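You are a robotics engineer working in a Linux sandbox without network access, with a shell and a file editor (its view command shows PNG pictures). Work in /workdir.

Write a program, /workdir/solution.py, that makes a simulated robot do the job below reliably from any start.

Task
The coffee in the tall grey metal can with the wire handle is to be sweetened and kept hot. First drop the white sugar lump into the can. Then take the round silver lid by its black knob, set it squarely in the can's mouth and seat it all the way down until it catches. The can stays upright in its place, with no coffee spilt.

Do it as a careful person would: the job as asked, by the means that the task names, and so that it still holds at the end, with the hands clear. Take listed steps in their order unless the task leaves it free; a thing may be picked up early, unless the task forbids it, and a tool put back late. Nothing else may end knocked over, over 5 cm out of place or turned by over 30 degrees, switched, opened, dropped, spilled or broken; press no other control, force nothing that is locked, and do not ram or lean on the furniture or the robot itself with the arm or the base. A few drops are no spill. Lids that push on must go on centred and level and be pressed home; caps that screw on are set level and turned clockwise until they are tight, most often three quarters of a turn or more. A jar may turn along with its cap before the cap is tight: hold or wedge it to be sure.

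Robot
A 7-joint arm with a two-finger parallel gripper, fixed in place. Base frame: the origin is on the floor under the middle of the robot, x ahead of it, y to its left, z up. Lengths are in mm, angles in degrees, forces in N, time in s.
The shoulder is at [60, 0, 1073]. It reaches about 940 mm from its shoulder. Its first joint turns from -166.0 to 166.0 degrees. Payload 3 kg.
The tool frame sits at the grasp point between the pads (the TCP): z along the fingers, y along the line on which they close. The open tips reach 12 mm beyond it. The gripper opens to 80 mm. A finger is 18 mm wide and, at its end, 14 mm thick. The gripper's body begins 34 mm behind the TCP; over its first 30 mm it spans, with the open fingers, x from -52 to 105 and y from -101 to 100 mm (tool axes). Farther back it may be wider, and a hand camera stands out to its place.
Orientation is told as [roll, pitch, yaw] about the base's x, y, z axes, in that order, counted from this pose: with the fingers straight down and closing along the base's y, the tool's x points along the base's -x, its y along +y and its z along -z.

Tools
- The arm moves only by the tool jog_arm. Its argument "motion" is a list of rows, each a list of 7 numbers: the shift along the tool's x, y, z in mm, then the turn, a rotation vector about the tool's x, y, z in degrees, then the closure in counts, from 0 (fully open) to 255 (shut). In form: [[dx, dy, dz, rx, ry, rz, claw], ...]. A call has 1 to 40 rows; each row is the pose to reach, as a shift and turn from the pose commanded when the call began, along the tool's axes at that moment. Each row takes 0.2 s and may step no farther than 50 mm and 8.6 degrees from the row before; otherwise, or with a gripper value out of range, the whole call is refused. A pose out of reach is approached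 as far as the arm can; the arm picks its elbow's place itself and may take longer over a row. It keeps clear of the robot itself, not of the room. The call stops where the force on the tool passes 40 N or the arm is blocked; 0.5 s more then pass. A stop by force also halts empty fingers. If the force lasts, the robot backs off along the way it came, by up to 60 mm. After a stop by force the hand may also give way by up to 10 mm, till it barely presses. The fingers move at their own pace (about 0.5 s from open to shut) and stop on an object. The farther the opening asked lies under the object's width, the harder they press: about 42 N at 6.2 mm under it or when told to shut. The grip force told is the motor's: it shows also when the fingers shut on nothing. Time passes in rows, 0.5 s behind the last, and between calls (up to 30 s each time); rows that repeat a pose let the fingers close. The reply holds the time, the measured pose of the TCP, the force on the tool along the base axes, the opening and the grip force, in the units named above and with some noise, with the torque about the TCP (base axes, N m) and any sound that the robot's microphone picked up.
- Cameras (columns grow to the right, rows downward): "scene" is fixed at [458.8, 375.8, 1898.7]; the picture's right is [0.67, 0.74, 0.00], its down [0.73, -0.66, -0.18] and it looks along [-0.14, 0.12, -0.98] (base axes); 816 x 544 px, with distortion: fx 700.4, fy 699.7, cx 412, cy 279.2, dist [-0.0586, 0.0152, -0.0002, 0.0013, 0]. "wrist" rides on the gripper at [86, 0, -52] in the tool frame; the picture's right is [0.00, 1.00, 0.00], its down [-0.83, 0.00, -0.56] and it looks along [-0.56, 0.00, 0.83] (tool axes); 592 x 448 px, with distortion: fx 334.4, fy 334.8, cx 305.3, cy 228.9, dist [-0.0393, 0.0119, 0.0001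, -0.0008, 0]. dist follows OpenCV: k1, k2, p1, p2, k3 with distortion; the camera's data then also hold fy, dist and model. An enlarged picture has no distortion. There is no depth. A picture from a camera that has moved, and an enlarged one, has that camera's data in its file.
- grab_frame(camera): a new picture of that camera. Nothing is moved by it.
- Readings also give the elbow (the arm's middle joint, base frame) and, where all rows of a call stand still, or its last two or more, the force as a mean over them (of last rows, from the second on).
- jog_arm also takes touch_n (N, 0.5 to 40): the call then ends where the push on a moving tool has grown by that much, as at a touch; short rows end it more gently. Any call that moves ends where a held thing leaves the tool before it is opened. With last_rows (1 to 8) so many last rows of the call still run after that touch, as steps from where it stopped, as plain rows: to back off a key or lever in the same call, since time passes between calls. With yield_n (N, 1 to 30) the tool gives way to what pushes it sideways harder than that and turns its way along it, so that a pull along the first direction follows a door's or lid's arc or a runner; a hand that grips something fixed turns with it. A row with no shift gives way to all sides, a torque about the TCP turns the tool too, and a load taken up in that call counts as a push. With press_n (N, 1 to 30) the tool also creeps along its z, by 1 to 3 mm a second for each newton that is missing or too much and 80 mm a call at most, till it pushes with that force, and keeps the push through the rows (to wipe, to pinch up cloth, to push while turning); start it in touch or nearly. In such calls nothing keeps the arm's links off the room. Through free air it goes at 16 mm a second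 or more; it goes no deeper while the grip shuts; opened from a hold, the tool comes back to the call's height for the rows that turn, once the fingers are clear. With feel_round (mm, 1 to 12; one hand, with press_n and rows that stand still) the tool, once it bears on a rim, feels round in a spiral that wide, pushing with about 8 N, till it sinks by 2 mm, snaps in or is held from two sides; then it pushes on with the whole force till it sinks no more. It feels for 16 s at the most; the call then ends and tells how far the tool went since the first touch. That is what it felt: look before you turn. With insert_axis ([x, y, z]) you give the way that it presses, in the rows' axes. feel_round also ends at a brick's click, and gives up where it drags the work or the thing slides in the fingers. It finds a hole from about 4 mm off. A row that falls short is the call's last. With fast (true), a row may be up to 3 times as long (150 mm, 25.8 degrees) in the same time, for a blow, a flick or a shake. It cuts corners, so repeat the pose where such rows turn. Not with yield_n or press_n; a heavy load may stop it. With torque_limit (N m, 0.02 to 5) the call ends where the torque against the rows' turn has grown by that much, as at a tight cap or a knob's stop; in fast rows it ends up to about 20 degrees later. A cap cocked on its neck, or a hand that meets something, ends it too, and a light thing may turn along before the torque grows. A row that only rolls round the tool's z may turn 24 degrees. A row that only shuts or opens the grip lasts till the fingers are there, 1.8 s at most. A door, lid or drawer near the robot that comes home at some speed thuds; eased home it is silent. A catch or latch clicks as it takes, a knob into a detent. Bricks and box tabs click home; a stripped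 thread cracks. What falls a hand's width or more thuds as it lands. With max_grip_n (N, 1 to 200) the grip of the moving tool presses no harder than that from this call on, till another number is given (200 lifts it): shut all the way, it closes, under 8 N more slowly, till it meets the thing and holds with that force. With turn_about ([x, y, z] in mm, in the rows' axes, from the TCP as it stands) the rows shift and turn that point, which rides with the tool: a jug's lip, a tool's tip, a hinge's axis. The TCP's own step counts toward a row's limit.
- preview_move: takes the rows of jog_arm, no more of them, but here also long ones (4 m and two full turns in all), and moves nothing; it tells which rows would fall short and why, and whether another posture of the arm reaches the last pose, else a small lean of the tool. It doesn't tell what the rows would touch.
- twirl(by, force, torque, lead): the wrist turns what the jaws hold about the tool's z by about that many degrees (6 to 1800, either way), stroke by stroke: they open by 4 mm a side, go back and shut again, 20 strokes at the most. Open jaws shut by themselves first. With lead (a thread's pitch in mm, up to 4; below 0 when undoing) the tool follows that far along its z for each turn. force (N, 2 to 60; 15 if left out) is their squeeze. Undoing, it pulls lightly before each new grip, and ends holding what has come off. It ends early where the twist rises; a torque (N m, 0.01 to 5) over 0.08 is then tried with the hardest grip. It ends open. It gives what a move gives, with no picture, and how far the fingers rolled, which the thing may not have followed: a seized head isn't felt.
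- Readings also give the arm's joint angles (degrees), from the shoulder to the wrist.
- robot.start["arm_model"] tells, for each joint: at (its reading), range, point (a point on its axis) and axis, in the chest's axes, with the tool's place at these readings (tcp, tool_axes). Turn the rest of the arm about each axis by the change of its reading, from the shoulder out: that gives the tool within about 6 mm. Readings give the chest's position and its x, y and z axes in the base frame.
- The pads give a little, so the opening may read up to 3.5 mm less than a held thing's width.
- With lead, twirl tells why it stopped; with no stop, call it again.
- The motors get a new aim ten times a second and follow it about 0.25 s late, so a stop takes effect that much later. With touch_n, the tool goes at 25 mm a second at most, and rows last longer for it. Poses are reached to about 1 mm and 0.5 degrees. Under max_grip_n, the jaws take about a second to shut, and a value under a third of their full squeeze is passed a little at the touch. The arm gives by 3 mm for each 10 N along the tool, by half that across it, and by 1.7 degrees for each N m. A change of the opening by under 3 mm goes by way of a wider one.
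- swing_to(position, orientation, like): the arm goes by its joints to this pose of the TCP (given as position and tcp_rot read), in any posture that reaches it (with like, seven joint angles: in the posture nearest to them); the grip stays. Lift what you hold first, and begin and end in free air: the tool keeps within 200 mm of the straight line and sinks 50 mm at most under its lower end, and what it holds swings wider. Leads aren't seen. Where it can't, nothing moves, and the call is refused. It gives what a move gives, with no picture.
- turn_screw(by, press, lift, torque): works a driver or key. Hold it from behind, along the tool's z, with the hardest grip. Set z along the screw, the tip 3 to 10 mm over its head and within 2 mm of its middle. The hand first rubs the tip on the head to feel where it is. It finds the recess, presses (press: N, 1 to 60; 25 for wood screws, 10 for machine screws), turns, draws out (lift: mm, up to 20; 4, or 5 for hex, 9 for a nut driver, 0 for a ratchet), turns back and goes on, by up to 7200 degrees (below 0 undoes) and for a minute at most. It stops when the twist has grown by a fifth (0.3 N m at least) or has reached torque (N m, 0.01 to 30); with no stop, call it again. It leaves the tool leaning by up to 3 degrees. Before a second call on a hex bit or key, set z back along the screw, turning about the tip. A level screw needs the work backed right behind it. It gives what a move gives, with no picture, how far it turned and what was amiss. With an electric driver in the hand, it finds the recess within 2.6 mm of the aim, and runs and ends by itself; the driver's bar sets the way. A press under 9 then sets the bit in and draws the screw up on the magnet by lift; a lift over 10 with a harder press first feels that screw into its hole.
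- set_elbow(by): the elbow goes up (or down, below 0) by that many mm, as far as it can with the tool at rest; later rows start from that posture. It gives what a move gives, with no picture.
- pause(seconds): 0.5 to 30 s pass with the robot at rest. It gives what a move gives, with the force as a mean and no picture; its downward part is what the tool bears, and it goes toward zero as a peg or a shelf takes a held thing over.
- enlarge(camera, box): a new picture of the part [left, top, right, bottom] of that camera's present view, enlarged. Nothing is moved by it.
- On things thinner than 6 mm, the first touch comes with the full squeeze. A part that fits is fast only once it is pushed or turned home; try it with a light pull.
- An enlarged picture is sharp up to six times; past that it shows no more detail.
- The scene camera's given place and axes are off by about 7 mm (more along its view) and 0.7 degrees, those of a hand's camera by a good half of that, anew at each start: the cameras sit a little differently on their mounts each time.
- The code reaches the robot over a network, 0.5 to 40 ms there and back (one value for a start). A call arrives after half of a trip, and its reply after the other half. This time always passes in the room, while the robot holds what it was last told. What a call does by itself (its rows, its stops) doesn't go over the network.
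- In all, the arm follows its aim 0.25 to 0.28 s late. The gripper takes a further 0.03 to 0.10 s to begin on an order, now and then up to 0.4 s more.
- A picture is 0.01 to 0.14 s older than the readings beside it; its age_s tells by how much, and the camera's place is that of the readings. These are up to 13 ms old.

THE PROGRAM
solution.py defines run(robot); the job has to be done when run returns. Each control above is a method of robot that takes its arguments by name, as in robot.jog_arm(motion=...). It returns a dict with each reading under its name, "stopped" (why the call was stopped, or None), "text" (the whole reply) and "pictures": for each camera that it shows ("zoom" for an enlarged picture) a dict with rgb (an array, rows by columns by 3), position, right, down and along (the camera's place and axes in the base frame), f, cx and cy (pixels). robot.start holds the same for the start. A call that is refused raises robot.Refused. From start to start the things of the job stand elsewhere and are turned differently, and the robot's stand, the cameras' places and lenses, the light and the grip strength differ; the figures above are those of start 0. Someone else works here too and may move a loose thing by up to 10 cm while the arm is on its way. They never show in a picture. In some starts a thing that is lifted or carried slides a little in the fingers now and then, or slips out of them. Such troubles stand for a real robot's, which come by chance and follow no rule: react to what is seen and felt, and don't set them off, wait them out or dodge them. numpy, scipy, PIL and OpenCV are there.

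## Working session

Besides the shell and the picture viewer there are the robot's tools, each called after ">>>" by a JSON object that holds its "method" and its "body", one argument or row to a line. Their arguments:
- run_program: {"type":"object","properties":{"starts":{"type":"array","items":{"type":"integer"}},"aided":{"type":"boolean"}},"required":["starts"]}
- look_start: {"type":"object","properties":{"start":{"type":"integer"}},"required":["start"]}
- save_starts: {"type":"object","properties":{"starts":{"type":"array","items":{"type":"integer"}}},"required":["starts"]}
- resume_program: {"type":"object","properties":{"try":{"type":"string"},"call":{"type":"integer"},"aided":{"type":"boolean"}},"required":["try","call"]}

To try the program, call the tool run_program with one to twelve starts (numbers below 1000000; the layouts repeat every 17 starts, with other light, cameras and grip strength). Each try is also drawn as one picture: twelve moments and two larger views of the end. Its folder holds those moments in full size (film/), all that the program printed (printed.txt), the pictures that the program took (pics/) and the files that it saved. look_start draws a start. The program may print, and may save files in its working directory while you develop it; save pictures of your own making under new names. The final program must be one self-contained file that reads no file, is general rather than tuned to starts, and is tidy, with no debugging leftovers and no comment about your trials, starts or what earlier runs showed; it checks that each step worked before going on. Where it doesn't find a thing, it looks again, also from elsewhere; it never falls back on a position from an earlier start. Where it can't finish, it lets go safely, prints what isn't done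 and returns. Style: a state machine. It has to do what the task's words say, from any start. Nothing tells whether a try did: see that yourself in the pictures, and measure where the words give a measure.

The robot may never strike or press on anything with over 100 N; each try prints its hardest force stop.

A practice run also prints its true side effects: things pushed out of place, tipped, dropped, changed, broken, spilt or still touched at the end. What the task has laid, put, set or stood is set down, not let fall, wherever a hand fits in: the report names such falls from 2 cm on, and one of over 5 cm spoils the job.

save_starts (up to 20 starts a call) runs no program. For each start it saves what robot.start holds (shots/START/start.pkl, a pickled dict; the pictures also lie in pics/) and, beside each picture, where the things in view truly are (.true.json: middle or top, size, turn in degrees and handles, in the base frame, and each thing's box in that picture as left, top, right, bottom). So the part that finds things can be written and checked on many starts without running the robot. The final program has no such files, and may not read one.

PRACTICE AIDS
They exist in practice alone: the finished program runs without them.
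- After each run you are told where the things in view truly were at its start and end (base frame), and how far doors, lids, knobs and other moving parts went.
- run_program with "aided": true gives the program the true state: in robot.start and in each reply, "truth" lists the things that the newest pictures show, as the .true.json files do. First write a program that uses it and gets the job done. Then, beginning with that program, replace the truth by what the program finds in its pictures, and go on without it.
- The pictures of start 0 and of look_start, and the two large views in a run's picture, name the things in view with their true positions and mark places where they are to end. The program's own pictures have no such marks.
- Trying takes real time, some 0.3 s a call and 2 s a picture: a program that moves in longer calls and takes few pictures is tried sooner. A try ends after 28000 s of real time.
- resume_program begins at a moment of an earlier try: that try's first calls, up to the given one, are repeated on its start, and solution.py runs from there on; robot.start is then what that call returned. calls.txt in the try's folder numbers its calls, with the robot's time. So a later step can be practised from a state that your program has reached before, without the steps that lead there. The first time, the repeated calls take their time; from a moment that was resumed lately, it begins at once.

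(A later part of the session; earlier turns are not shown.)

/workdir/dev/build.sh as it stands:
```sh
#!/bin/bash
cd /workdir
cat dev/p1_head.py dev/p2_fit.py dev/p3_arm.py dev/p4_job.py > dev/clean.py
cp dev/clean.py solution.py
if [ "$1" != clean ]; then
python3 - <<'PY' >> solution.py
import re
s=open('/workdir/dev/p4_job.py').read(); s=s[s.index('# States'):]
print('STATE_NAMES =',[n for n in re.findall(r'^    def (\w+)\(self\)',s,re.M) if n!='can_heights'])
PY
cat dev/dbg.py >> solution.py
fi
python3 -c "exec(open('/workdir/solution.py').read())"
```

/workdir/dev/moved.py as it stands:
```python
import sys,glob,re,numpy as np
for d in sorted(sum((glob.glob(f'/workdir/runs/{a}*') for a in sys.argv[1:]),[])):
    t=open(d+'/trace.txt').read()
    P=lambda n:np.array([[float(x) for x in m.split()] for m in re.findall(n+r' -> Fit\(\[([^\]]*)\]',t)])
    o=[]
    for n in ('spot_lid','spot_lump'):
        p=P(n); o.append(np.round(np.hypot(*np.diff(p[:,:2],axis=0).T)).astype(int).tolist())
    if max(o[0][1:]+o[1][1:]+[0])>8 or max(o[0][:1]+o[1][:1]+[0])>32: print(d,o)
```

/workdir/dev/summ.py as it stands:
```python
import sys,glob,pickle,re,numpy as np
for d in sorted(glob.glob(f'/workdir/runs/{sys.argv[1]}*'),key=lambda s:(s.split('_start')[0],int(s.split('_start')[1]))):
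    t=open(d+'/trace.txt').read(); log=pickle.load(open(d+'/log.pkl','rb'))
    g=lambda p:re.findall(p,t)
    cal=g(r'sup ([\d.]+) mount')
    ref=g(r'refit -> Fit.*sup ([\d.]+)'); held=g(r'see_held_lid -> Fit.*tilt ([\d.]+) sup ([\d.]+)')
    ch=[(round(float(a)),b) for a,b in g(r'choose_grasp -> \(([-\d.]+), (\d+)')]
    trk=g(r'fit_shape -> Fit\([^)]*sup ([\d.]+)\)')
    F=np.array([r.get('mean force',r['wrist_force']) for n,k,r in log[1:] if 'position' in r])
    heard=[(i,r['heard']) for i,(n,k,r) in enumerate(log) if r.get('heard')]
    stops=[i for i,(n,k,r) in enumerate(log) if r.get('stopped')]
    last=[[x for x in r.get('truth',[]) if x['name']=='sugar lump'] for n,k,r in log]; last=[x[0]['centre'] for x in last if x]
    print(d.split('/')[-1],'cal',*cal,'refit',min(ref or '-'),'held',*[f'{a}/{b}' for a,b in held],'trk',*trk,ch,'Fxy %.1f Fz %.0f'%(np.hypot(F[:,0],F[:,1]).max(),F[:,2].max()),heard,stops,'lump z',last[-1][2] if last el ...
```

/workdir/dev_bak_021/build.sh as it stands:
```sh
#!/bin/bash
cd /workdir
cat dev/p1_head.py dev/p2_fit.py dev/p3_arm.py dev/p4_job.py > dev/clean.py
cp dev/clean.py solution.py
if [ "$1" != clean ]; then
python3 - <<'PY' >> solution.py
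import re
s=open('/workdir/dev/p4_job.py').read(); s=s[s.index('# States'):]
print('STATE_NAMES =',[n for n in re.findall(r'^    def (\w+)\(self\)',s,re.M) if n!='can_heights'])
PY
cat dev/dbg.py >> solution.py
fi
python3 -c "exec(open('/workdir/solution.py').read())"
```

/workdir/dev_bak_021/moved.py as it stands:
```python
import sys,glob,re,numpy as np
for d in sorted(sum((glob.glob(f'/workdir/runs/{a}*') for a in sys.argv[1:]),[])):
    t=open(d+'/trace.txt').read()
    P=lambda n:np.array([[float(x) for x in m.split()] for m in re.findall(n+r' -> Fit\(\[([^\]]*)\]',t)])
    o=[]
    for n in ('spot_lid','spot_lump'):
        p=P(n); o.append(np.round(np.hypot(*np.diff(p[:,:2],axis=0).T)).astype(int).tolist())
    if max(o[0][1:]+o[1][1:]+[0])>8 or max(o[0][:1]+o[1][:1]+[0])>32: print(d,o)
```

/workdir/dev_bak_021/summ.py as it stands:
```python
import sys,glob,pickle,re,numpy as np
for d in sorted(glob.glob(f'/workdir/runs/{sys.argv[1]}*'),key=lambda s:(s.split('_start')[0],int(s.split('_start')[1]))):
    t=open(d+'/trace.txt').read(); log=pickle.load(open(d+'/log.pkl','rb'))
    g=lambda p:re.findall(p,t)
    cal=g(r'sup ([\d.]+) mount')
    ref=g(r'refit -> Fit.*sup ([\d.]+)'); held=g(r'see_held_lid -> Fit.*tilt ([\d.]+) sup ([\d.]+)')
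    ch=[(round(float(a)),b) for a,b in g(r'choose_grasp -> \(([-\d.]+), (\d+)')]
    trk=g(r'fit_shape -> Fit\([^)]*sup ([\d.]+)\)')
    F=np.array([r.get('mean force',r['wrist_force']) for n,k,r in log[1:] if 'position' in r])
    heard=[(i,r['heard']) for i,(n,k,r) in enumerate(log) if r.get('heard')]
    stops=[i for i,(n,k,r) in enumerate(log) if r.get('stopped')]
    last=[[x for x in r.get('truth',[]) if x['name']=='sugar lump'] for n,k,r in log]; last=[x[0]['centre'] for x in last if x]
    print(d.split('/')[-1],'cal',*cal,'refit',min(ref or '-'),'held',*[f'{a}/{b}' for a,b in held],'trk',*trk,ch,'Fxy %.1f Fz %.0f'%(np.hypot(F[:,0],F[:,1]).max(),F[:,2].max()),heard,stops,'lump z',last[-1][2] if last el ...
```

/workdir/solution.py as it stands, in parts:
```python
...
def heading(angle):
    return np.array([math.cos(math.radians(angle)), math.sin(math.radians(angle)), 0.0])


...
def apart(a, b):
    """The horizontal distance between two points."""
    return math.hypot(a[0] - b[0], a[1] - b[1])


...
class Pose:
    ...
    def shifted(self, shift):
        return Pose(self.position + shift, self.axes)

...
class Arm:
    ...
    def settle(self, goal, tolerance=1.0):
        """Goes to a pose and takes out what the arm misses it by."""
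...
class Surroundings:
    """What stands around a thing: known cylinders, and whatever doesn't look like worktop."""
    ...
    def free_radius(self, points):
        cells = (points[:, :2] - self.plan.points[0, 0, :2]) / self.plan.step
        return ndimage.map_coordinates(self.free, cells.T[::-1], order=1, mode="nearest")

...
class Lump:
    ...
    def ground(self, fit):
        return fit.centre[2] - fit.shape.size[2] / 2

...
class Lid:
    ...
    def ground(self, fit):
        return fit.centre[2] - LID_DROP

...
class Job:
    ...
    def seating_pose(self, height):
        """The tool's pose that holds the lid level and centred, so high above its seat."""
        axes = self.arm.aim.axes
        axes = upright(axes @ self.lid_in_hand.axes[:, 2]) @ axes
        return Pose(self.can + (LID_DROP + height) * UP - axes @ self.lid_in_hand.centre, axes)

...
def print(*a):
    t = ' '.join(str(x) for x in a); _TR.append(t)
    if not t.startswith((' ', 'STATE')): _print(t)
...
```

>>> {"method": "run_program", "body": {
  "starts": [1000,1001,1002,1003,1004,1005,1006,1007,1008,1009,1010,1011]
}}

```text
start 1000: the program ran to its end; ended at 93 s after 48 calls; force stops 0; side effects: none; picture: runs/024_start1000/film.png
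truly, at the start (base frame, mm): sugar lump middle [288.0, 616.0, 857.0], turned 81.0 degrees; milk can middle [559.0, 477.0, 997.0], turned -135.0 degrees; milk can bail middle [626.0, 410.0, 1048.0], turned to -100.0 degrees (shut -100.0, open 0.0)
truly, at the end (base frame, mm): milk can middle [558.0, 477.0, 997.0], turned -135.0 degrees; milk can lid middle [558.0, 477.0, 1098.0], turned -145.0 degrees; milk can bail middle [626.0, 410.0, 1048.0], turned to -100.0 degrees (shut -100.0, open 0.0); medium ring knob middle [554.0, 300.0, 876.0], turned to 0.0 degrees (shut 0.0, open 170.0)
truly, parts that move: milk can bail turns from -100 (shut) to 0 (open) degrees: -100 at the start, -100 to -100 on the way, -100 at the end; medium ring knob turns from 0 (shut) to 170 (open) degrees: 0 at the start, 0 to 0 on the way, 0 at the end; large ring knob turns from 0 (shut) to 170 (open) degrees: 0 at the start, 0 to 0 on the way, 0 at the end; wok ring knob turns from 0 (shut) to 170 (open) degrees: 0 at the start, 0 to 0 on the way, 0 at the end; simmer ring knob turns from 0 (shut) to 170 (open) degrees: 0 at the start, 0 to 0 on the way, 0 at the end; lighter button slides from 0 (shut) to 4 (open) mm: -0 at the start, -0 to -0 on the way, -0 at the end; flask pump slides from 0 (shut) to 22 (open) mm: -0 at the start, -0 to -0 on the way, -0 at the end; crockery cupboard right drawer slides from 0 (shut) to 359 (open) mm: 0 at the start, 0 to 0 on the way, 0 at the end
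Done: the sugar is in the coffee and the lid has caught.
survey measure_can look_down reach grasp carry drop_lump sweeten_done look_down reach grasp carry align_lid press_lid release_lid withdraw

start 1001: the program ran to its end; ended at 89 s after 46 calls; force stops 0; side effects: none; picture: runs/024_start1001/film.png
truly, at the start (base frame, mm): sugar lump middle [240.0, 549.0, 857.0], turned -26.0 degrees; milk can middle [452.0, 512.0, 997.0], turned -135.0 degrees
truly, at the end (base frame, mm): milk can middle [452.0, 512.0, 997.0], turned -135.0 degrees; milk can lid middle [452.0, 512.0, 1098.0], turned -158.0 degrees; milk can bail middle [519.0, 445.0, 1048.0], turned to -100.0 degrees (shut -100.0, open 0.0); medium ring knob middle [448.0, 335.0, 876.0], turned to 0.0 degrees (shut 0.0, open 170.0)
truly, parts that move: milk can bail turns from -100 (shut) to 0 (open) degrees: -100 at the start, -100 to -100 on the way, -100 at the end; medium ring knob turns from 0 (shut) to 170 (open) degrees: 0 at the start, 0 to 0 on the way, 0 at the end; large ring knob turns from 0 (shut) to 170 (open) degrees: 0 at the start, 0 to 0 on the way, 0 at the end; wok ring knob turns from 0 (shut) to 170 (open) degrees: 0 at the start, 0 to 0 on the way, 0 at the end; simmer ring knob turns from 0 (shut) to 170 (open) degrees: 0 at the start, 0 to 0 on the way, 0 at the end; lighter button slides from 0 (shut) to 4 (open) mm: -0 at the start, -0 to -0 on the way, -0 at the end; flask pump slides from 0 (shut) to 22 (open) mm: -0 at the start, -0 to -0 on the way, -0 at the end; crockery cupboard right drawer slides from 0 (shut) to 359 (open) mm: 0 at the start, 0 to 0 on the way, 0 at the end
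Done: the sugar is in the coffee and the lid has caught.
survey measure_can look_down reach grasp carry drop_lump sweeten_done look_down reach grasp carry align_lid press_lid release_lid withdraw

start 1002: the program ran to its end; ended at 93 s after 47 calls; force stops 0; side effects: none; picture: runs/024_start1002/film.png
truly, at the start (base frame, mm): sugar lump middle [349.0, 557.0, 857.0], turned -61.0 degrees; milk can middle [523.0, 512.0, 997.0], turned -135.0 degrees
truly, at the end (base frame, mm): milk can middle [522.0, 512.0, 997.0], turned -135.0 degrees; milk can lid middle [522.0, 512.0, 1098.0], turned -147.0 degrees; milk can bail middle [589.0, 445.0, 1048.0], turned to -100.0 degrees (shut -100.0, open 0.0); medium ring knob middle [519.0, 335.0, 876.0], turned to 0.0 degrees (shut 0.0, open 170.0)
truly, parts that move: milk can bail turns from -100 (shut) to 0 (open) degrees: -100 at the start, -100 to -100 on the way, -100 at the end; medium ring knob turns from 0 (shut) to 170 (open) degrees: 0 at the start, 0 to 0 on the way, 0 at the end; large ring knob turns from 0 (shut) to 170 (open) degrees: 0 at the start, 0 to 0 on the way, 0 at the end; wok ring knob turns from 0 (shut) to 170 (open) degrees: 0 at the start, 0 to 0 on the way, 0 at the end; simmer ring knob turns from 0 (shut) to 170 (open) degrees: 0 at the start, 0 to 0 on the way, 0 at the end; lighter button slides from 0 (shut) to 4 (open) mm: -0 at the start, -0 to -0 on the way, -0 at the end; crockery cupboard right drawer slides from 0 (shut) to 359 (open) mm: 0 at the start, 0 to 0 on the way, 0 at the end
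Done: the sugar is in the coffee and the lid has caught.
survey measure_can look_down reach grasp carry drop_lump sweeten_done look_down reach grasp carry align_lid press_lid release_lid withdraw

start 1003: the program ran to its end; ended at 94 s after 48 calls; force stops 0; side effects: none; picture: runs/024_start1003/film.png
truly, at the start (base frame, mm): sugar lump middle [238.0, 582.0, 857.0], turned -140.0 degrees; milk can middle [523.0, 512.0, 997.0], turned -135.0 degrees
truly, at the end (base frame, mm): milk can middle [523.0, 512.0, 997.0], turned -135.0 degrees; milk can lid middle [523.0, 512.0, 1098.0], turned -147.0 degrees; milk can bail middle [590.0, 445.0, 1048.0], turned to -100.0 degrees (shut -100.0, open 0.0); medium ring knob middle [519.0, 335.0, 876.0], turned to 0.0 degrees (shut 0.0, open 170.0)
truly, parts that move: milk can bail turns from -100 (shut) to 0 (open) degrees: -100 at the start, -100 to -100 on the way, -100 at the end; medium ring knob turns from 0 (shut) to 170 (open) degrees: 0 at the start, 0 to 0 on the way, 0 at the end; large ring knob turns from 0 (shut) to 170 (open) degrees: 0 at the start, 0 to 0 on the way, 0 at the end; wok ring knob turns from 0 (shut) to 170 (open) degrees: 0 at the start, 0 to 0 on the way, 0 at the end; simmer ring knob turns from 0 (shut) to 170 (open) degrees: 0 at the start, 0 to 0 on the way, 0 at the end; lighter button slides from 0 (shut) to 4 (open) mm: -0 at the start, -0 to -0 on the way, -0 at the end; crockery cupboard right drawer slides from 0 (shut) to 359 (open) mm: 0 at the start, 0 to 0 on the way, 0 at the end; pot cupboard left door turns from 0 (shut) to 100 (open) degrees: 0 at the start, 0 to 0 on the way, 0 at the end
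Done: the sugar is in the coffee and the lid has caught.
survey measure_can look_down reach grasp carry drop_lump sweeten_done look_down reach grasp carry align_lid press_lid release_lid withdraw

start 1004: the program ran to its end; ended at 95 s after 49 calls; force stops 0; side effects: none; picture: runs/024_start1004/film.png
truly, at the start (base frame, mm): sugar lump middle [262.0, 503.0, 857.0], turned 101.0 degrees; milk can middle [453.0, 512.0, 997.0], turned -135.0 degrees; milk can bail middle [520.0, 445.0, 1048.0], turned to -100.0 degrees (shut -100.0, open 0.0)
truly, at the end (base frame, mm): milk can middle [452.0, 512.0, 997.0], turned -135.0 degrees; milk can lid middle [452.0, 512.0, 1098.0], turned -157.0 degrees; milk can bail middle [519.0, 445.0, 1048.0], turned to -100.0 degrees (shut -100.0, open 0.0); medium ring knob middle [448.0, 335.0, 876.0], turned to 0.0 degrees (shut 0.0, open 170.0)
truly, parts that move: milk can bail turns from -100 (shut) to 0 (open) degrees: -100 at the start, -100 to -100 on the way, -100 at the end; medium ring knob turns from 0 (shut) to 170 (open) degrees: 0 at the start, 0 to 0 on the way, 0 at the end; large ring knob turns from 0 (shut) to 170 (open) degrees: 0 at the start, 0 to 0 on the way, 0 at the end; wok ring knob turns from 0 (shut) to 170 (open) degrees: 0 at the start, 0 to 0 on the way, 0 at the end; lighter button slides from 0 (shut) to 4 (open) mm: -0 at the start, -0 to -0 on the way, -0 at the end; simmer ring knob turns from 0 (shut) to 170 (open) degrees: 0 at the start, 0 to 0 on the way, 0 at the end; crockery cupboard right drawer slides from 0 (shut) to 359 (open) mm: 0 at the start, 0 to 0 on the way, 0 at the end
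Done: the sugar is in the coffee and the lid has caught.
survey measure_can look_down reach grasp carry drop_lump sweeten_done look_down reach grasp carry align_lid press_lid release_lid withdraw

start 1005: the program ran to its end; ended at 94 s after 50 calls; force stops 0; side effects: none; picture: runs/024_start1005/film.png
truly, at the start (base frame, mm): sugar lump middle [175.0, 669.0, 857.0], turned 148.0 degrees; milk can middle [453.0, 512.0, 997.0], turned -135.0 degrees; milk can bail middle [520.0, 445.0, 1048.0], turned to -100.0 degrees (shut -100.0, open 0.0)
truly, at the end (base frame, mm): milk can middle [453.0, 512.0, 997.0], turned -135.0 degrees; milk can lid middle [453.0, 512.0, 1098.0], turned -158.0 degrees; milk can bail middle [519.0, 445.0, 1048.0], turned to -100.0 degrees (shut -100.0, open 0.0); medium ring knob middle [448.0, 335.0, 876.0], turned to 0.0 degrees (shut 0.0, open 170.0)
truly, parts that move: milk can bail turns from -100 (shut) to 0 (open) degrees: -100 at the start, -100 to -100 on the way, -100 at the end; medium ring knob turns from 0 (shut) to 170 (open) degrees: 0 at the start, 0 to 0 on the way, 0 at the end; large ring knob turns from 0 (shut) to 170 (open) degrees: 0 at the start, 0 to 0 on the way, 0 at the end; wok ring knob turns from 0 (shut) to 170 (open) degrees: 0 at the start, 0 to 0 on the way, 0 at the end; simmer ring knob turns from 0 (shut) to 170 (open) degrees: 0 at the start, 0 to 0 on the way, 0 at the end; lighter button slides from 0 (shut) to 4 (open) mm: -0 at the start, -0 to -0 on the way, -0 at the end; flask pump slides from 0 (shut) to 22 (open) mm: -0 at the start, -0 to -0 on the way, -0 at the end; crockery cupboard right drawer slides from 0 (shut) to 359 (open) mm: 0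 at the start, 0 to 0 on the way, 0 at the end
Done: the sugar is in the coffee and the lid has caught.
survey measure_can look_down reach grasp carry drop_lump sweeten_done look_down reach grasp carry align_lid press_lid release_lid withdraw

start 1006: the program ran to its end; ended at 95 s after 51 calls; force stops 0; side effects: none; picture: runs/024_start1006/film.png
truly, at the start (base frame, mm): sugar lump middle [276.0, 564.0, 857.0], turned 85.0 degrees; milk can middle [523.0, 512.0, 997.0], turned -135.0 degrees
truly, at the end (base frame, mm): milk can middle [523.0, 512.0, 997.0], turned -135.0 degrees; milk can lid middle [523.0, 512.0, 1098.0], turned -147.0 degrees; milk can bail middle [590.0, 445.0, 1048.0], turned to -100.0 degrees (shut -100.0, open 0.0); medium ring knob middle [519.0, 335.0, 876.0], turned to 0.0 degrees (shut 0.0, open 170.0)
truly, parts that move: milk can bail turns from -100 (shut) to 0 (open) degrees: -100 at the start, -100 to -100 on the way, -100 at the end; medium ring knob turns from 0 (shut) to 170 (open) degrees: 0 at the start, 0 to 0 on the way, 0 at the end; large ring knob turns from 0 (shut) to 170 (open) degrees: 0 at the start, 0 to 0 on the way, 0 at the end; wok ring knob turns from 0 (shut) to 170 (open) degrees: 0 at the start, 0 to 0 on the way, 0 at the end; simmer ring knob turns from 0 (shut) to 170 (open) degrees: 0 at the start, 0 to 0 on the way, 0 at the end; lighter button slides from 0 (shut) to 4 (open) mm: -0 at the start, -0 to -0 on the way, -0 at the end; crockery cupboard right drawer slides from 0 (shut) to 359 (open) mm: 0 at the start, 0 to 0 on the way, 0 at the end; flask pump slides from 0 (shut) to 22 (open) mm: -0 at the start, -0 to -0 on the way, -0 at the end
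Done: the sugar is in the coffee and the lid has caught.
survey measure_can look_down reach grasp carry drop_lump sweeten_done look_down reach grasp carry align_lid press_lid release_lid withdraw

start 1007: the program ran to its end; ended at 94 s after 50 calls; force stops 0; side effects: none; picture: runs/024_start1007/film.png
truly, at the start (base frame, mm): sugar lump middle [458.0, 631.0, 857.0], turned 97.0 degrees; milk can middle [523.0, 441.0, 997.0], turned -135.0 degrees
truly, at the end (base frame, mm): milk can middle [523.0, 441.0, 997.0], turned -135.0 degrees; milk can lid middle [523.0, 441.0, 1098.0], turned -151.0 degrees; milk can bail middle [590.0, 374.0, 1048.0], turned to -100.0 degrees (shut -100.0, open 0.0); medium ring knob middle [519.0, 264.0, 876.0], turned to 0.0 degrees (shut 0.0, open 170.0)
truly, parts that move: milk can bail turns from -100 (shut) to 0 (open) degrees: -100 at the start, -100 to -100 on the way, -100 at the end; medium ring knob turns from 0 (shut) to 170 (open) degrees: 0 at the start, 0 to 0 on the way, 0 at the end; large ring knob turns from 0 (shut) to 170 (open) degrees: 0 at the start, 0 to 0 on the way, 0 at the end; wok ring knob turns from 0 (shut) to 170 (open) degrees: 0 at the start, 0 to 0 on the way, 0 at the end; simmer ring knob turns from 0 (shut) to 170 (open) degrees: 0 at the start, 0 to 0 on the way, 0 at the end; flask pump slides from 0 (shut) to 22 (open) mm: -0 at the start, -0 to -0 on the way, -0 at the end; lighter button slides from 0 (shut) to 4 (open) mm: -0 at the start, -0 to -0 on the way, -0 at the end; crockery cupboard right drawer slides from 0 (shut) to 359 (open) mm: 0 at the start, 0 to 0 on the way, 0 at the end
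Done: the sugar is in the coffee and the lid has caught.
survey measure_can look_down reach grasp carry drop_lump sweeten_done look_down reach grasp carry align_lid press_lid release_lid withdraw

start 1008: the program ran to its end; ended at 92 s after 48 calls; force stops 0; side effects: none; picture: runs/024_start1008/film.png
truly, at the start (base frame, mm): sugar lump middle [314.0, 506.0, 857.0], turned -140.0 degrees; milk can middle [523.0, 512.0, 997.0], turned -135.0 degrees; milk can bail middle [590.0, 445.0, 1048.0], turned to -100.0 degrees (shut -100.0, open 0.0)
truly, at the end (base frame, mm): milk can middle [523.0, 512.0, 997.0], turned -135.0 degrees; milk can lid middle [523.0, 512.0, 1098.0], turned -147.0 degrees; milk can bail middle [590.0, 445.0, 1048.0], turned to -100.0 degrees (shut -100.0, open 0.0); medium ring knob middle [519.0, 335.0, 876.0], turned to 0.0 degrees (shut 0.0, open 170.0)
truly, parts that move: milk can bail turns from -100 (shut) to 0 (open) degrees: -100 at the start, -100 to -100 on the way, -100 at the end; medium ring knob turns from 0 (shut) to 170 (open) degrees: 0 at the start, 0 to 0 on the way, 0 at the end; large ring knob turns from 0 (shut) to 170 (open) degrees: 0 at the start, 0 to 0 on the way, 0 at the end; wok ring knob turns from 0 (shut) to 170 (open) degrees: 0 at the start, 0 to 0 on the way, 0 at the end; simmer ring knob turns from 0 (shut) to 170 (open) degrees: 0 at the start, 0 to 0 on the way, 0 at the end; lighter button slides from 0 (shut) to 4 (open) mm: -0 at the start, -0 to -0 on the way, -0 at the end; pot cupboard left door turns from 0 (shut) to 100 (open) degrees: 0 at the start, 0 to 0 on the way, 0 at the end; crockery cupboard right drawer slides from 0 (shut) to 359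 (open) mm: 0 at the start, 0 to 0 on the way, 0 at the end
Done: the sugar is in the coffee and the lid has caught.
survey measure_can look_down reach grasp carry drop_lump sweeten_done look_down reach grasp carry align_lid press_lid release_lid withdraw

start 1009: the program ran to its end; ended at 97 s after 51 calls; force stops 0; side effects: none; picture: runs/024_start1009/film.png
truly, at the start (base frame, mm): sugar lump middle [405.0, 735.0, 857.0], turned 85.0 degrees; milk can middle [559.0, 477.0, 997.0], turned -135.0 degrees
truly, at the end (base frame, mm): milk can middle [558.0, 477.0, 997.0], turned -135.0 degrees; milk can lid middle [558.0, 477.0, 1098.0], turned -151.0 degrees; milk can bail middle [625.0, 410.0, 1048.0], turned to -100.0 degrees (shut -100.0, open 0.0); medium ring knob middle [554.0, 300.0, 876.0], turned to 0.0 degrees (shut 0.0, open 170.0)
truly, parts that move: milk can bail turns from -100 (shut) to 0 (open) degrees: -100 at the start, -100 to -100 on the way, -100 at the end; medium ring knob turns from 0 (shut) to 170 (open) degrees: 0 at the start, 0 to 0 on the way, 0 at the end; large ring knob turns from 0 (shut) to 170 (open) degrees: 0 at the start, 0 to 0 on the way, 0 at the end; wok ring knob turns from 0 (shut) to 170 (open) degrees: 0 at the start, 0 to 0 on the way, 0 at the end; simmer ring knob turns from 0 (shut) to 170 (open) degrees: 0 at the start, 0 to 0 on the way, 0 at the end; lighter button slides from 0 (shut) to 4 (open) mm: -0 at the start, -0 to -0 on the way, -0 at the end; flask pump slides from 0 (shut) to 22 (open) mm: -0 at the start, -0 to -0 on the way, -0 at the end; crockery cupboard right drawer slides from 0 (shut) to 359 (open) mm: 0 at the start, 0 to 0 on the way, 0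 at the end
Done: the sugar is in the coffee and the lid has caught.
survey measure_can look_down reach grasp carry drop_lump sweeten_done look_down reach grasp carry align_lid press_lid release_lid withdraw

start 1010: the program ran to its end; ended at 96 s after 51 calls; force stops 0; side effects: none; picture: runs/024_start1010/film.png
truly, at the start (base frame, mm): sugar lump middle [187.0, 607.0, 857.0], turned -7.0 degrees; milk can middle [488.0, 477.0, 997.0], turned -135.0 degrees
truly, at the end (base frame, mm): milk can middle [488.0, 477.0, 997.0], turned -135.0 degrees; milk can lid middle [488.0, 477.0, 1098.0], turned -162.0 degrees; milk can bail middle [555.0, 410.0, 1048.0], turned to -100.0 degrees (shut -100.0, open 0.0); medium ring knob middle [484.0, 300.0, 876.0], turned to 0.0 degrees (shut 0.0, open 170.0)
truly, parts that move: milk can bail turns from -100 (shut) to 0 (open) degrees: -100 at the start, -100 to -100 on the way, -100 at the end; medium ring knob turns from 0 (shut) to 170 (open) degrees: 0 at the start, 0 to 0 on the way, 0 at the end; large ring knob turns from 0 (shut) to 170 (open) degrees: 0 at the start, 0 to 0 on the way, 0 at the end; wok ring knob turns from 0 (shut) to 170 (open) degrees: 0 at the start, 0 to 0 on the way, 0 at the end; simmer ring knob turns from 0 (shut) to 170 (open) degrees: 0 at the start, 0 to 0 on the way, 0 at the end; lighter button slides from 0 (shut) to 4 (open) mm: -0 at the start, -0 to -0 on the way, -0 at the end; crockery cupboard right drawer slides from 0 (shut) to 359 (open) mm: 0 at the start, 0 to 0 on the way, 0 at the end
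Done: the sugar is in the coffee and the lid has caught.
survey measure_can look_down reach grasp carry drop_lump sweeten_done look_down reach grasp carry align_lid press_lid release_lid withdraw

start 1011: the program ran to its end; ended at 94 s after 48 calls; force stops 0; side effects: none; picture: runs/024_start1011/film.png
truly, at the start (base frame, mm): sugar lump middle [331.0, 734.0, 857.0], turned 175.0 degrees; milk can middle [488.0, 477.0, 997.0], turned -135.0 degrees; milk can bail middle [555.0, 410.0, 1048.0], turned to -100.0 degrees (shut -100.0, open 0.0)
truly, at the end (base frame, mm): milk can middle [488.0, 476.0, 997.0], turned -135.0 degrees; milk can lid middle [488.0, 476.0, 1098.0], turned -163.0 degrees; milk can bail middle [555.0, 409.0, 1048.0], turned to -100.0 degrees (shut -100.0, open 0.0); medium ring knob middle [484.0, 299.0, 876.0], turned to 0.0 degrees (shut 0.0, open 170.0)
truly, parts that move: milk can bail turns from -100 (shut) to 0 (open) degrees: -100 at the start, -100 to -100 on the way, -100 at the end; medium ring knob turns from 0 (shut) to 170 (open) degrees: 0 at the start, 0 to 0 on the way, 0 at the end; large ring knob turns from 0 (shut) to 170 (open) degrees: 0 at the start, 0 to 0 on the way, 0 at the end; wok ring knob turns from 0 (shut) to 170 (open) degrees: 0 at the start, 0 to 0 on the way, 0 at the end; simmer ring knob turns from 0 (shut) to 170 (open) degrees: 0 at the start, 0 to 0 on the way, 0 at the end; lighter button slides from 0 (shut) to 4 (open) mm: -0 at the start, -0 to -0 on the way, -0 at the end; flask pump slides from 0 (shut) to 22 (open) mm: -0 at the start, -0 to -0 on the way, -0 at the end; crockery cupboard right drawer slides from 0 (shut) to 359 (open) mm: 0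 at the start, 0 to 0 on the way, 0 at the end
Done: the sugar is in the coffee and the lid has caught.
survey measure_can look_down reach grasp carry drop_lump sweeten_done look_down reach grasp carry align_lid press_lid release_lid withdraw
```

```bash
cd /workdir; python3 dev/summ.py 024; python3 dev/moved.py 024; sed -n '/STATE grasp lid/,$p' runs/024_start1009/trace.txt | cut -c1-260
```

```text
024_start1000 cal 0.71 refit 0.92 held 0.5/0.85 0.4/0.86 0.0/0.84 trk 0.92 0.93 0.88 [] Fxy 2.8 Fz 17 [(43, 'snap')] [42] lump z 
024_start1001 cal 0.69 refit 0.92 held 0.4/0.84 0.5/0.87 0.4/0.86 trk 0.95 0.90 0.87 [] Fxy 1.0 Fz 17 [(41, 'snap')] [40] lump z 
024_start1002 cal 0.72 refit 0.92 held 0.2/0.83 0.4/0.81 0.2/0.81 trk 0.95 0.95 0.83 [] Fxy 2.6 Fz 18 [(42, 'snap')] [41] lump z 
024_start1003 cal 0.72 refit 0.96 held 1.3/0.86 0.1/0.84 0.0/0.84 trk 0.96 0.95 0.82 [] Fxy 4.8 Fz 17 [(43, 'snap')] [42] lump z 
024_start1004 cal 0.68 refit 0.92 held 0.3/0.86 0.3/0.83 0.3/0.81 trk 0.98 0.90 0.91 [] Fxy 3.0 Fz 17 [(44, 'snap')] [43] lump z 
024_start1005 cal 0.66 refit 0.93 held 0.6/0.84 0.9/0.86 0.3/0.85 trk 0.95 0.89 0.88 [] Fxy 5.1 Fz 17 [(45, 'snap')] [44] lump z 
024_start1006 cal 0.74 refit 0.94 held 0.5/0.87 0.5/0.88 0.2/0.87 trk 0.98 0.90 0.86 [] Fxy 1.8 Fz 18 [(46, 'snap')] [45] lump z 
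024_start1007 cal 0.73 refit 0.78 held 0.9/0.83 0.2/0.84 0.2/0.81 trk 0.95 0.91 0.85 [] Fxy 2.8 Fz 17 [(45, 'snap')] [44] lump z 
024_start1008 cal 0.72 refit 0.92 held 0.6/0.86 0.7/0.86 0.5/0.82 trk 0.97 0.95 0.87 [] Fxy 2.0 Fz 17 [(43, 'snap')] [42] lump z 
024_start1009 cal 0.74 refit 0.93 held 3.1/0.90 0.2/0.90 0.3/0.92 trk 0.85 0.98 0.90 [] Fxy 2.7 Fz 17 [(46, 'snap')] [45] lump z 
024_start1010 cal 0.69 refit 0.91 held 1.0/0.87 0.3/0.90 0.2/0.84 trk 0.95 0.98 0.89 [] Fxy 2.8 Fz 17 [(46, 'snap')] [45] lump z 
024_start1011 cal 0.68 refit 0.90 held 4.0/0.85 0.4/0.80 0.7/0.84 trk 0.95 0.95 0.85 [] Fxy 2.8 Fz 18 [(43, 'snap')] [42] lump z 
/workdir/runs/024_start1006 [[33, 2], [34]]
STATE grasp lid worktop 851.3 can [ 558.7  476.2 1083.1]
  #34 jog_arm 2 {'max_grip_n': 200.0} t=73.5 p=[388.8, 643.5, 877.2] r=[0.0, 0.0, 60.2] F=[0.1, -0.08, 0.49] w=21.6 g=44.0
STATE carry lid worktop 851.3 can [ 558.7  476.2 1083.1]
  #35 jog_arm 10  t=76.1 p=[389.7, 643.9, 1156.9] r=[0.0, 0.0, 60.2] F=[-0.08, -0.66, 0.6] w=21.7 g=44.3
  #36 jog_arm 8  t=78.2 p=[558.6, 477.7, 1175.5] r=[-0.3, 0.1, 43.7] F=[0.47, -0.3, -0.48] w=21.7 g=43.9
  #37 grab_frame {'camera': 'wrist'} 
    see_held_lid -> Fit([ 559.2  477.5 1176.5] yaw -16.5 tilt 3.1 sup 0.90)
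    fit_shape -> Fit([ 558.2  476.  1083.1] yaw 0.0 tilt 0.0 sup 0.98)
STATE align_lid lid worktop 851.3 can [ 558.2  476.  1083.1]
  #38 jog_arm 5  t=80.1 p=[557.3, 477.3, 1122.7] r=[2.7, -0.1, 43.7] F=[-0.13, -0.18, -0.28] w=21.7 g=44.2
  #39 jog_arm 3  t=81.2 p=[558.1, 476.6, 1122.1] r=[2.7, -0.1, 43.7] F=[-0.05, -0.17, -0.46] w=21.7 g=44.1
  #40 grab_frame {'camera': 'wrist'} 
    see_held_lid -> Fit([ 558.9  476.7 1123.3] yaw -16.5 tilt 0.2 sup 0.90)
  #41 jog_arm 3  t=82.7 p=[558.0, 476.8, 1115.9] r=[2.7, -0.1, 43.7] F=[-0.27, 0.04, -0.1] w=21.7 g=44.4
  #42 jog_arm 3  t=83.8 p=[557.4, 474.8, 1115.7] r=[3.1, -0.6, 43.7] F=[-0.16, 0.06, -0.29] w=21.7 g=44.2
  #43 jog_arm 3  t=85.0 p=[557.7, 476.6, 1115.6] r=[2.7, -0.1, 43.7] F=[0.16, -0.31, -0.32] w=21.7 g=44.2
  #44 grab_frame {'camera': 'wrist'} 
    see_held_lid -> Fit([ 558.2  476.1 1116.3] yaw -16.5 tilt 0.3 sup 0.92)
STATE press_lid lid worktop 851.3 can [ 558.2  476.  1083.1]
  #45 jog_arm 11 {'touch_n': 3.0} t=86.7 p=[557.9, 476.2, 1110.5] r=[2.7, 0.0, 43.7] F=[0.1, 0.8, 1.5] w=21.7 g=43.6 stopped in row 5: the force on the tool changed by as much as was asked; the commanded pose now lies on the row's line, as far along as the too
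  #46 jog_arm 12 {'press_n': 20} t=89.6 p=[558.3, 476.4, 1109.3] r=[2.7, -0.8, 43.6] F=[2.32, -0.46, 17.22] w=21.6 g=43.8 heard: snap
  #47 jog_arm 8 {'press_n': 2} t=91.8 p=[557.8, 476.3, 1109.4] r=[2.7, -0.3, 43.7] F=[2.38, 1.35, 4.09] w=21.6 g=43.8
STATE release_lid lid worktop 851.3 can [ 558.2  476.  1083.1]
  #48 jog_arm 2  t=92.9 p=[557.2, 476.0, 1108.4] r=[2.7, -0.3, 43.7] F=[0.23, 0.2, 0.52] w=45.7 g=0.1
  #49 jog_arm 4  t=94.2 p=[557.2, 476.1, 1156.3] r=[2.7, -0.3, 43.7] F=[-0.31, -0.13, 0.32] w=45.7 g=0.0
  #50 grab_frame {'camera': 'wrist'} 
    fit_shape -> Fit([ 559.   476.2 1110.3] yaw 0.0 tilt 0.2 sup 0.90)
STATE withdraw lid worktop 851.3 can [ 558.2  476.  1083.1]
  #51 jog_arm 11  t=97.0 p=[268.4, 341.8, 1217.3] r=[0.3, 0.1, 58.5] F=[-0.88, -0.3, -0.15] w=45.7 g=0.1
Done: the sugar is in the coffee and the lid has caught.
```

View /workdir/runs/024_start1009/film.png

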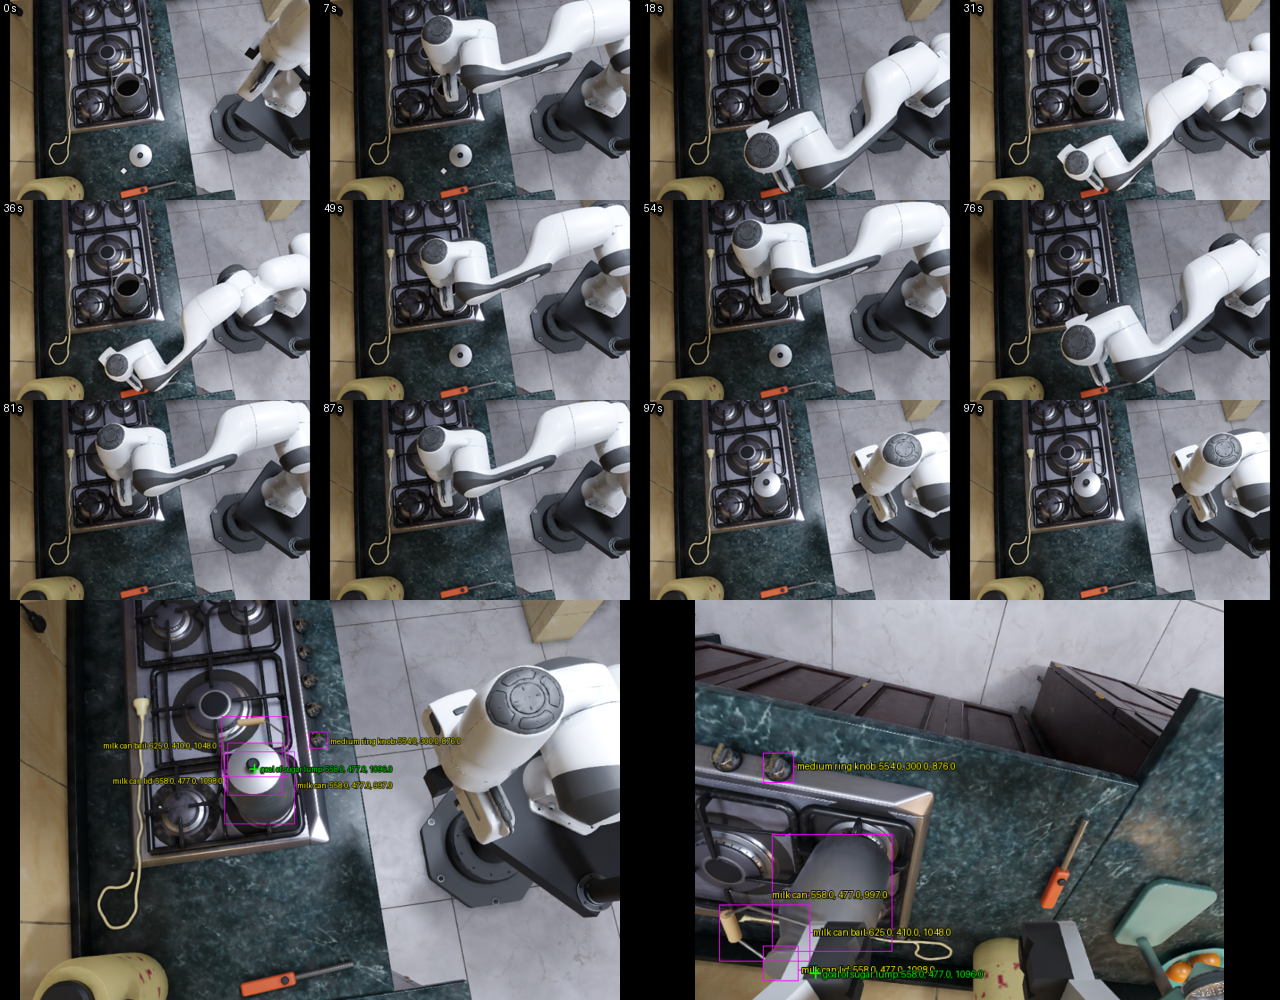

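```bash
cd /workdir && cat > dev/stale.py <<'E'
# ---- test harness: makes the program's beliefs stale, as if things had been moved
_done = set()
def _once(state, fn):
    f = getattr(Job, state)
    @_ft.wraps(f)
    def g(self):
        k = (state, self.thing.name)
        if k not in _done:
            _done.add(k); fn(self)
        return f(self)
    setattr(Job, state, g)
def _shift(lo, hi):
    return np.exp(_rng.uniform(np.log(lo), np.log(hi))) * heading(_rng.uniform(0, 360))
def _thing(j):
    near = Surroundings(j.overview, j.sighting.centre, j.thing.radius, j.thing.ground(j.sighting), [])
    for _ in range(200):
        d = _shift(8, 100); p = j.sighting.centre + d
        ok = near.free_radius(p[None])[0] > j.thing.radius + 10 and apart(p, j.can) > 175 and apart(p, j.arm.shoulder) < apart(j.sighting.centre, j.arm.shoulder) + 10
        if ok and (j.thing is j.lid or apart(p, j.places[j.lid]) > 85): break
    else: return
    j.sighting.centre = p; j.places[j.thing] = p; print('STALE', j.thing.name, d)
def _can(j):
    d = _shift(6, 100); j.can = j.can + d; print('STALE can', d)
def _seat(j):
    d = _shift(3.5, 9); j.arm.settle(j.seating_pose(6).shifted(d))
    j.lid_in_hand.centre = j.lid_in_hand.centre - j.arm.aim.axes.T @ d; print('STALE seat', d)
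_once('reach', _thing); _once('carry', _can); _once('press_lid', _seat)
_run = run
def run(robot):
    global _rng
    _done.clear(); _rng = np.random.default_rng(int(robot.start['pictures']['scene']['rgb'].sum()))
    _run(robot)
E
dev/build.sh; cat dev/stale.py >> solution.py
```

```text
(no output)
```

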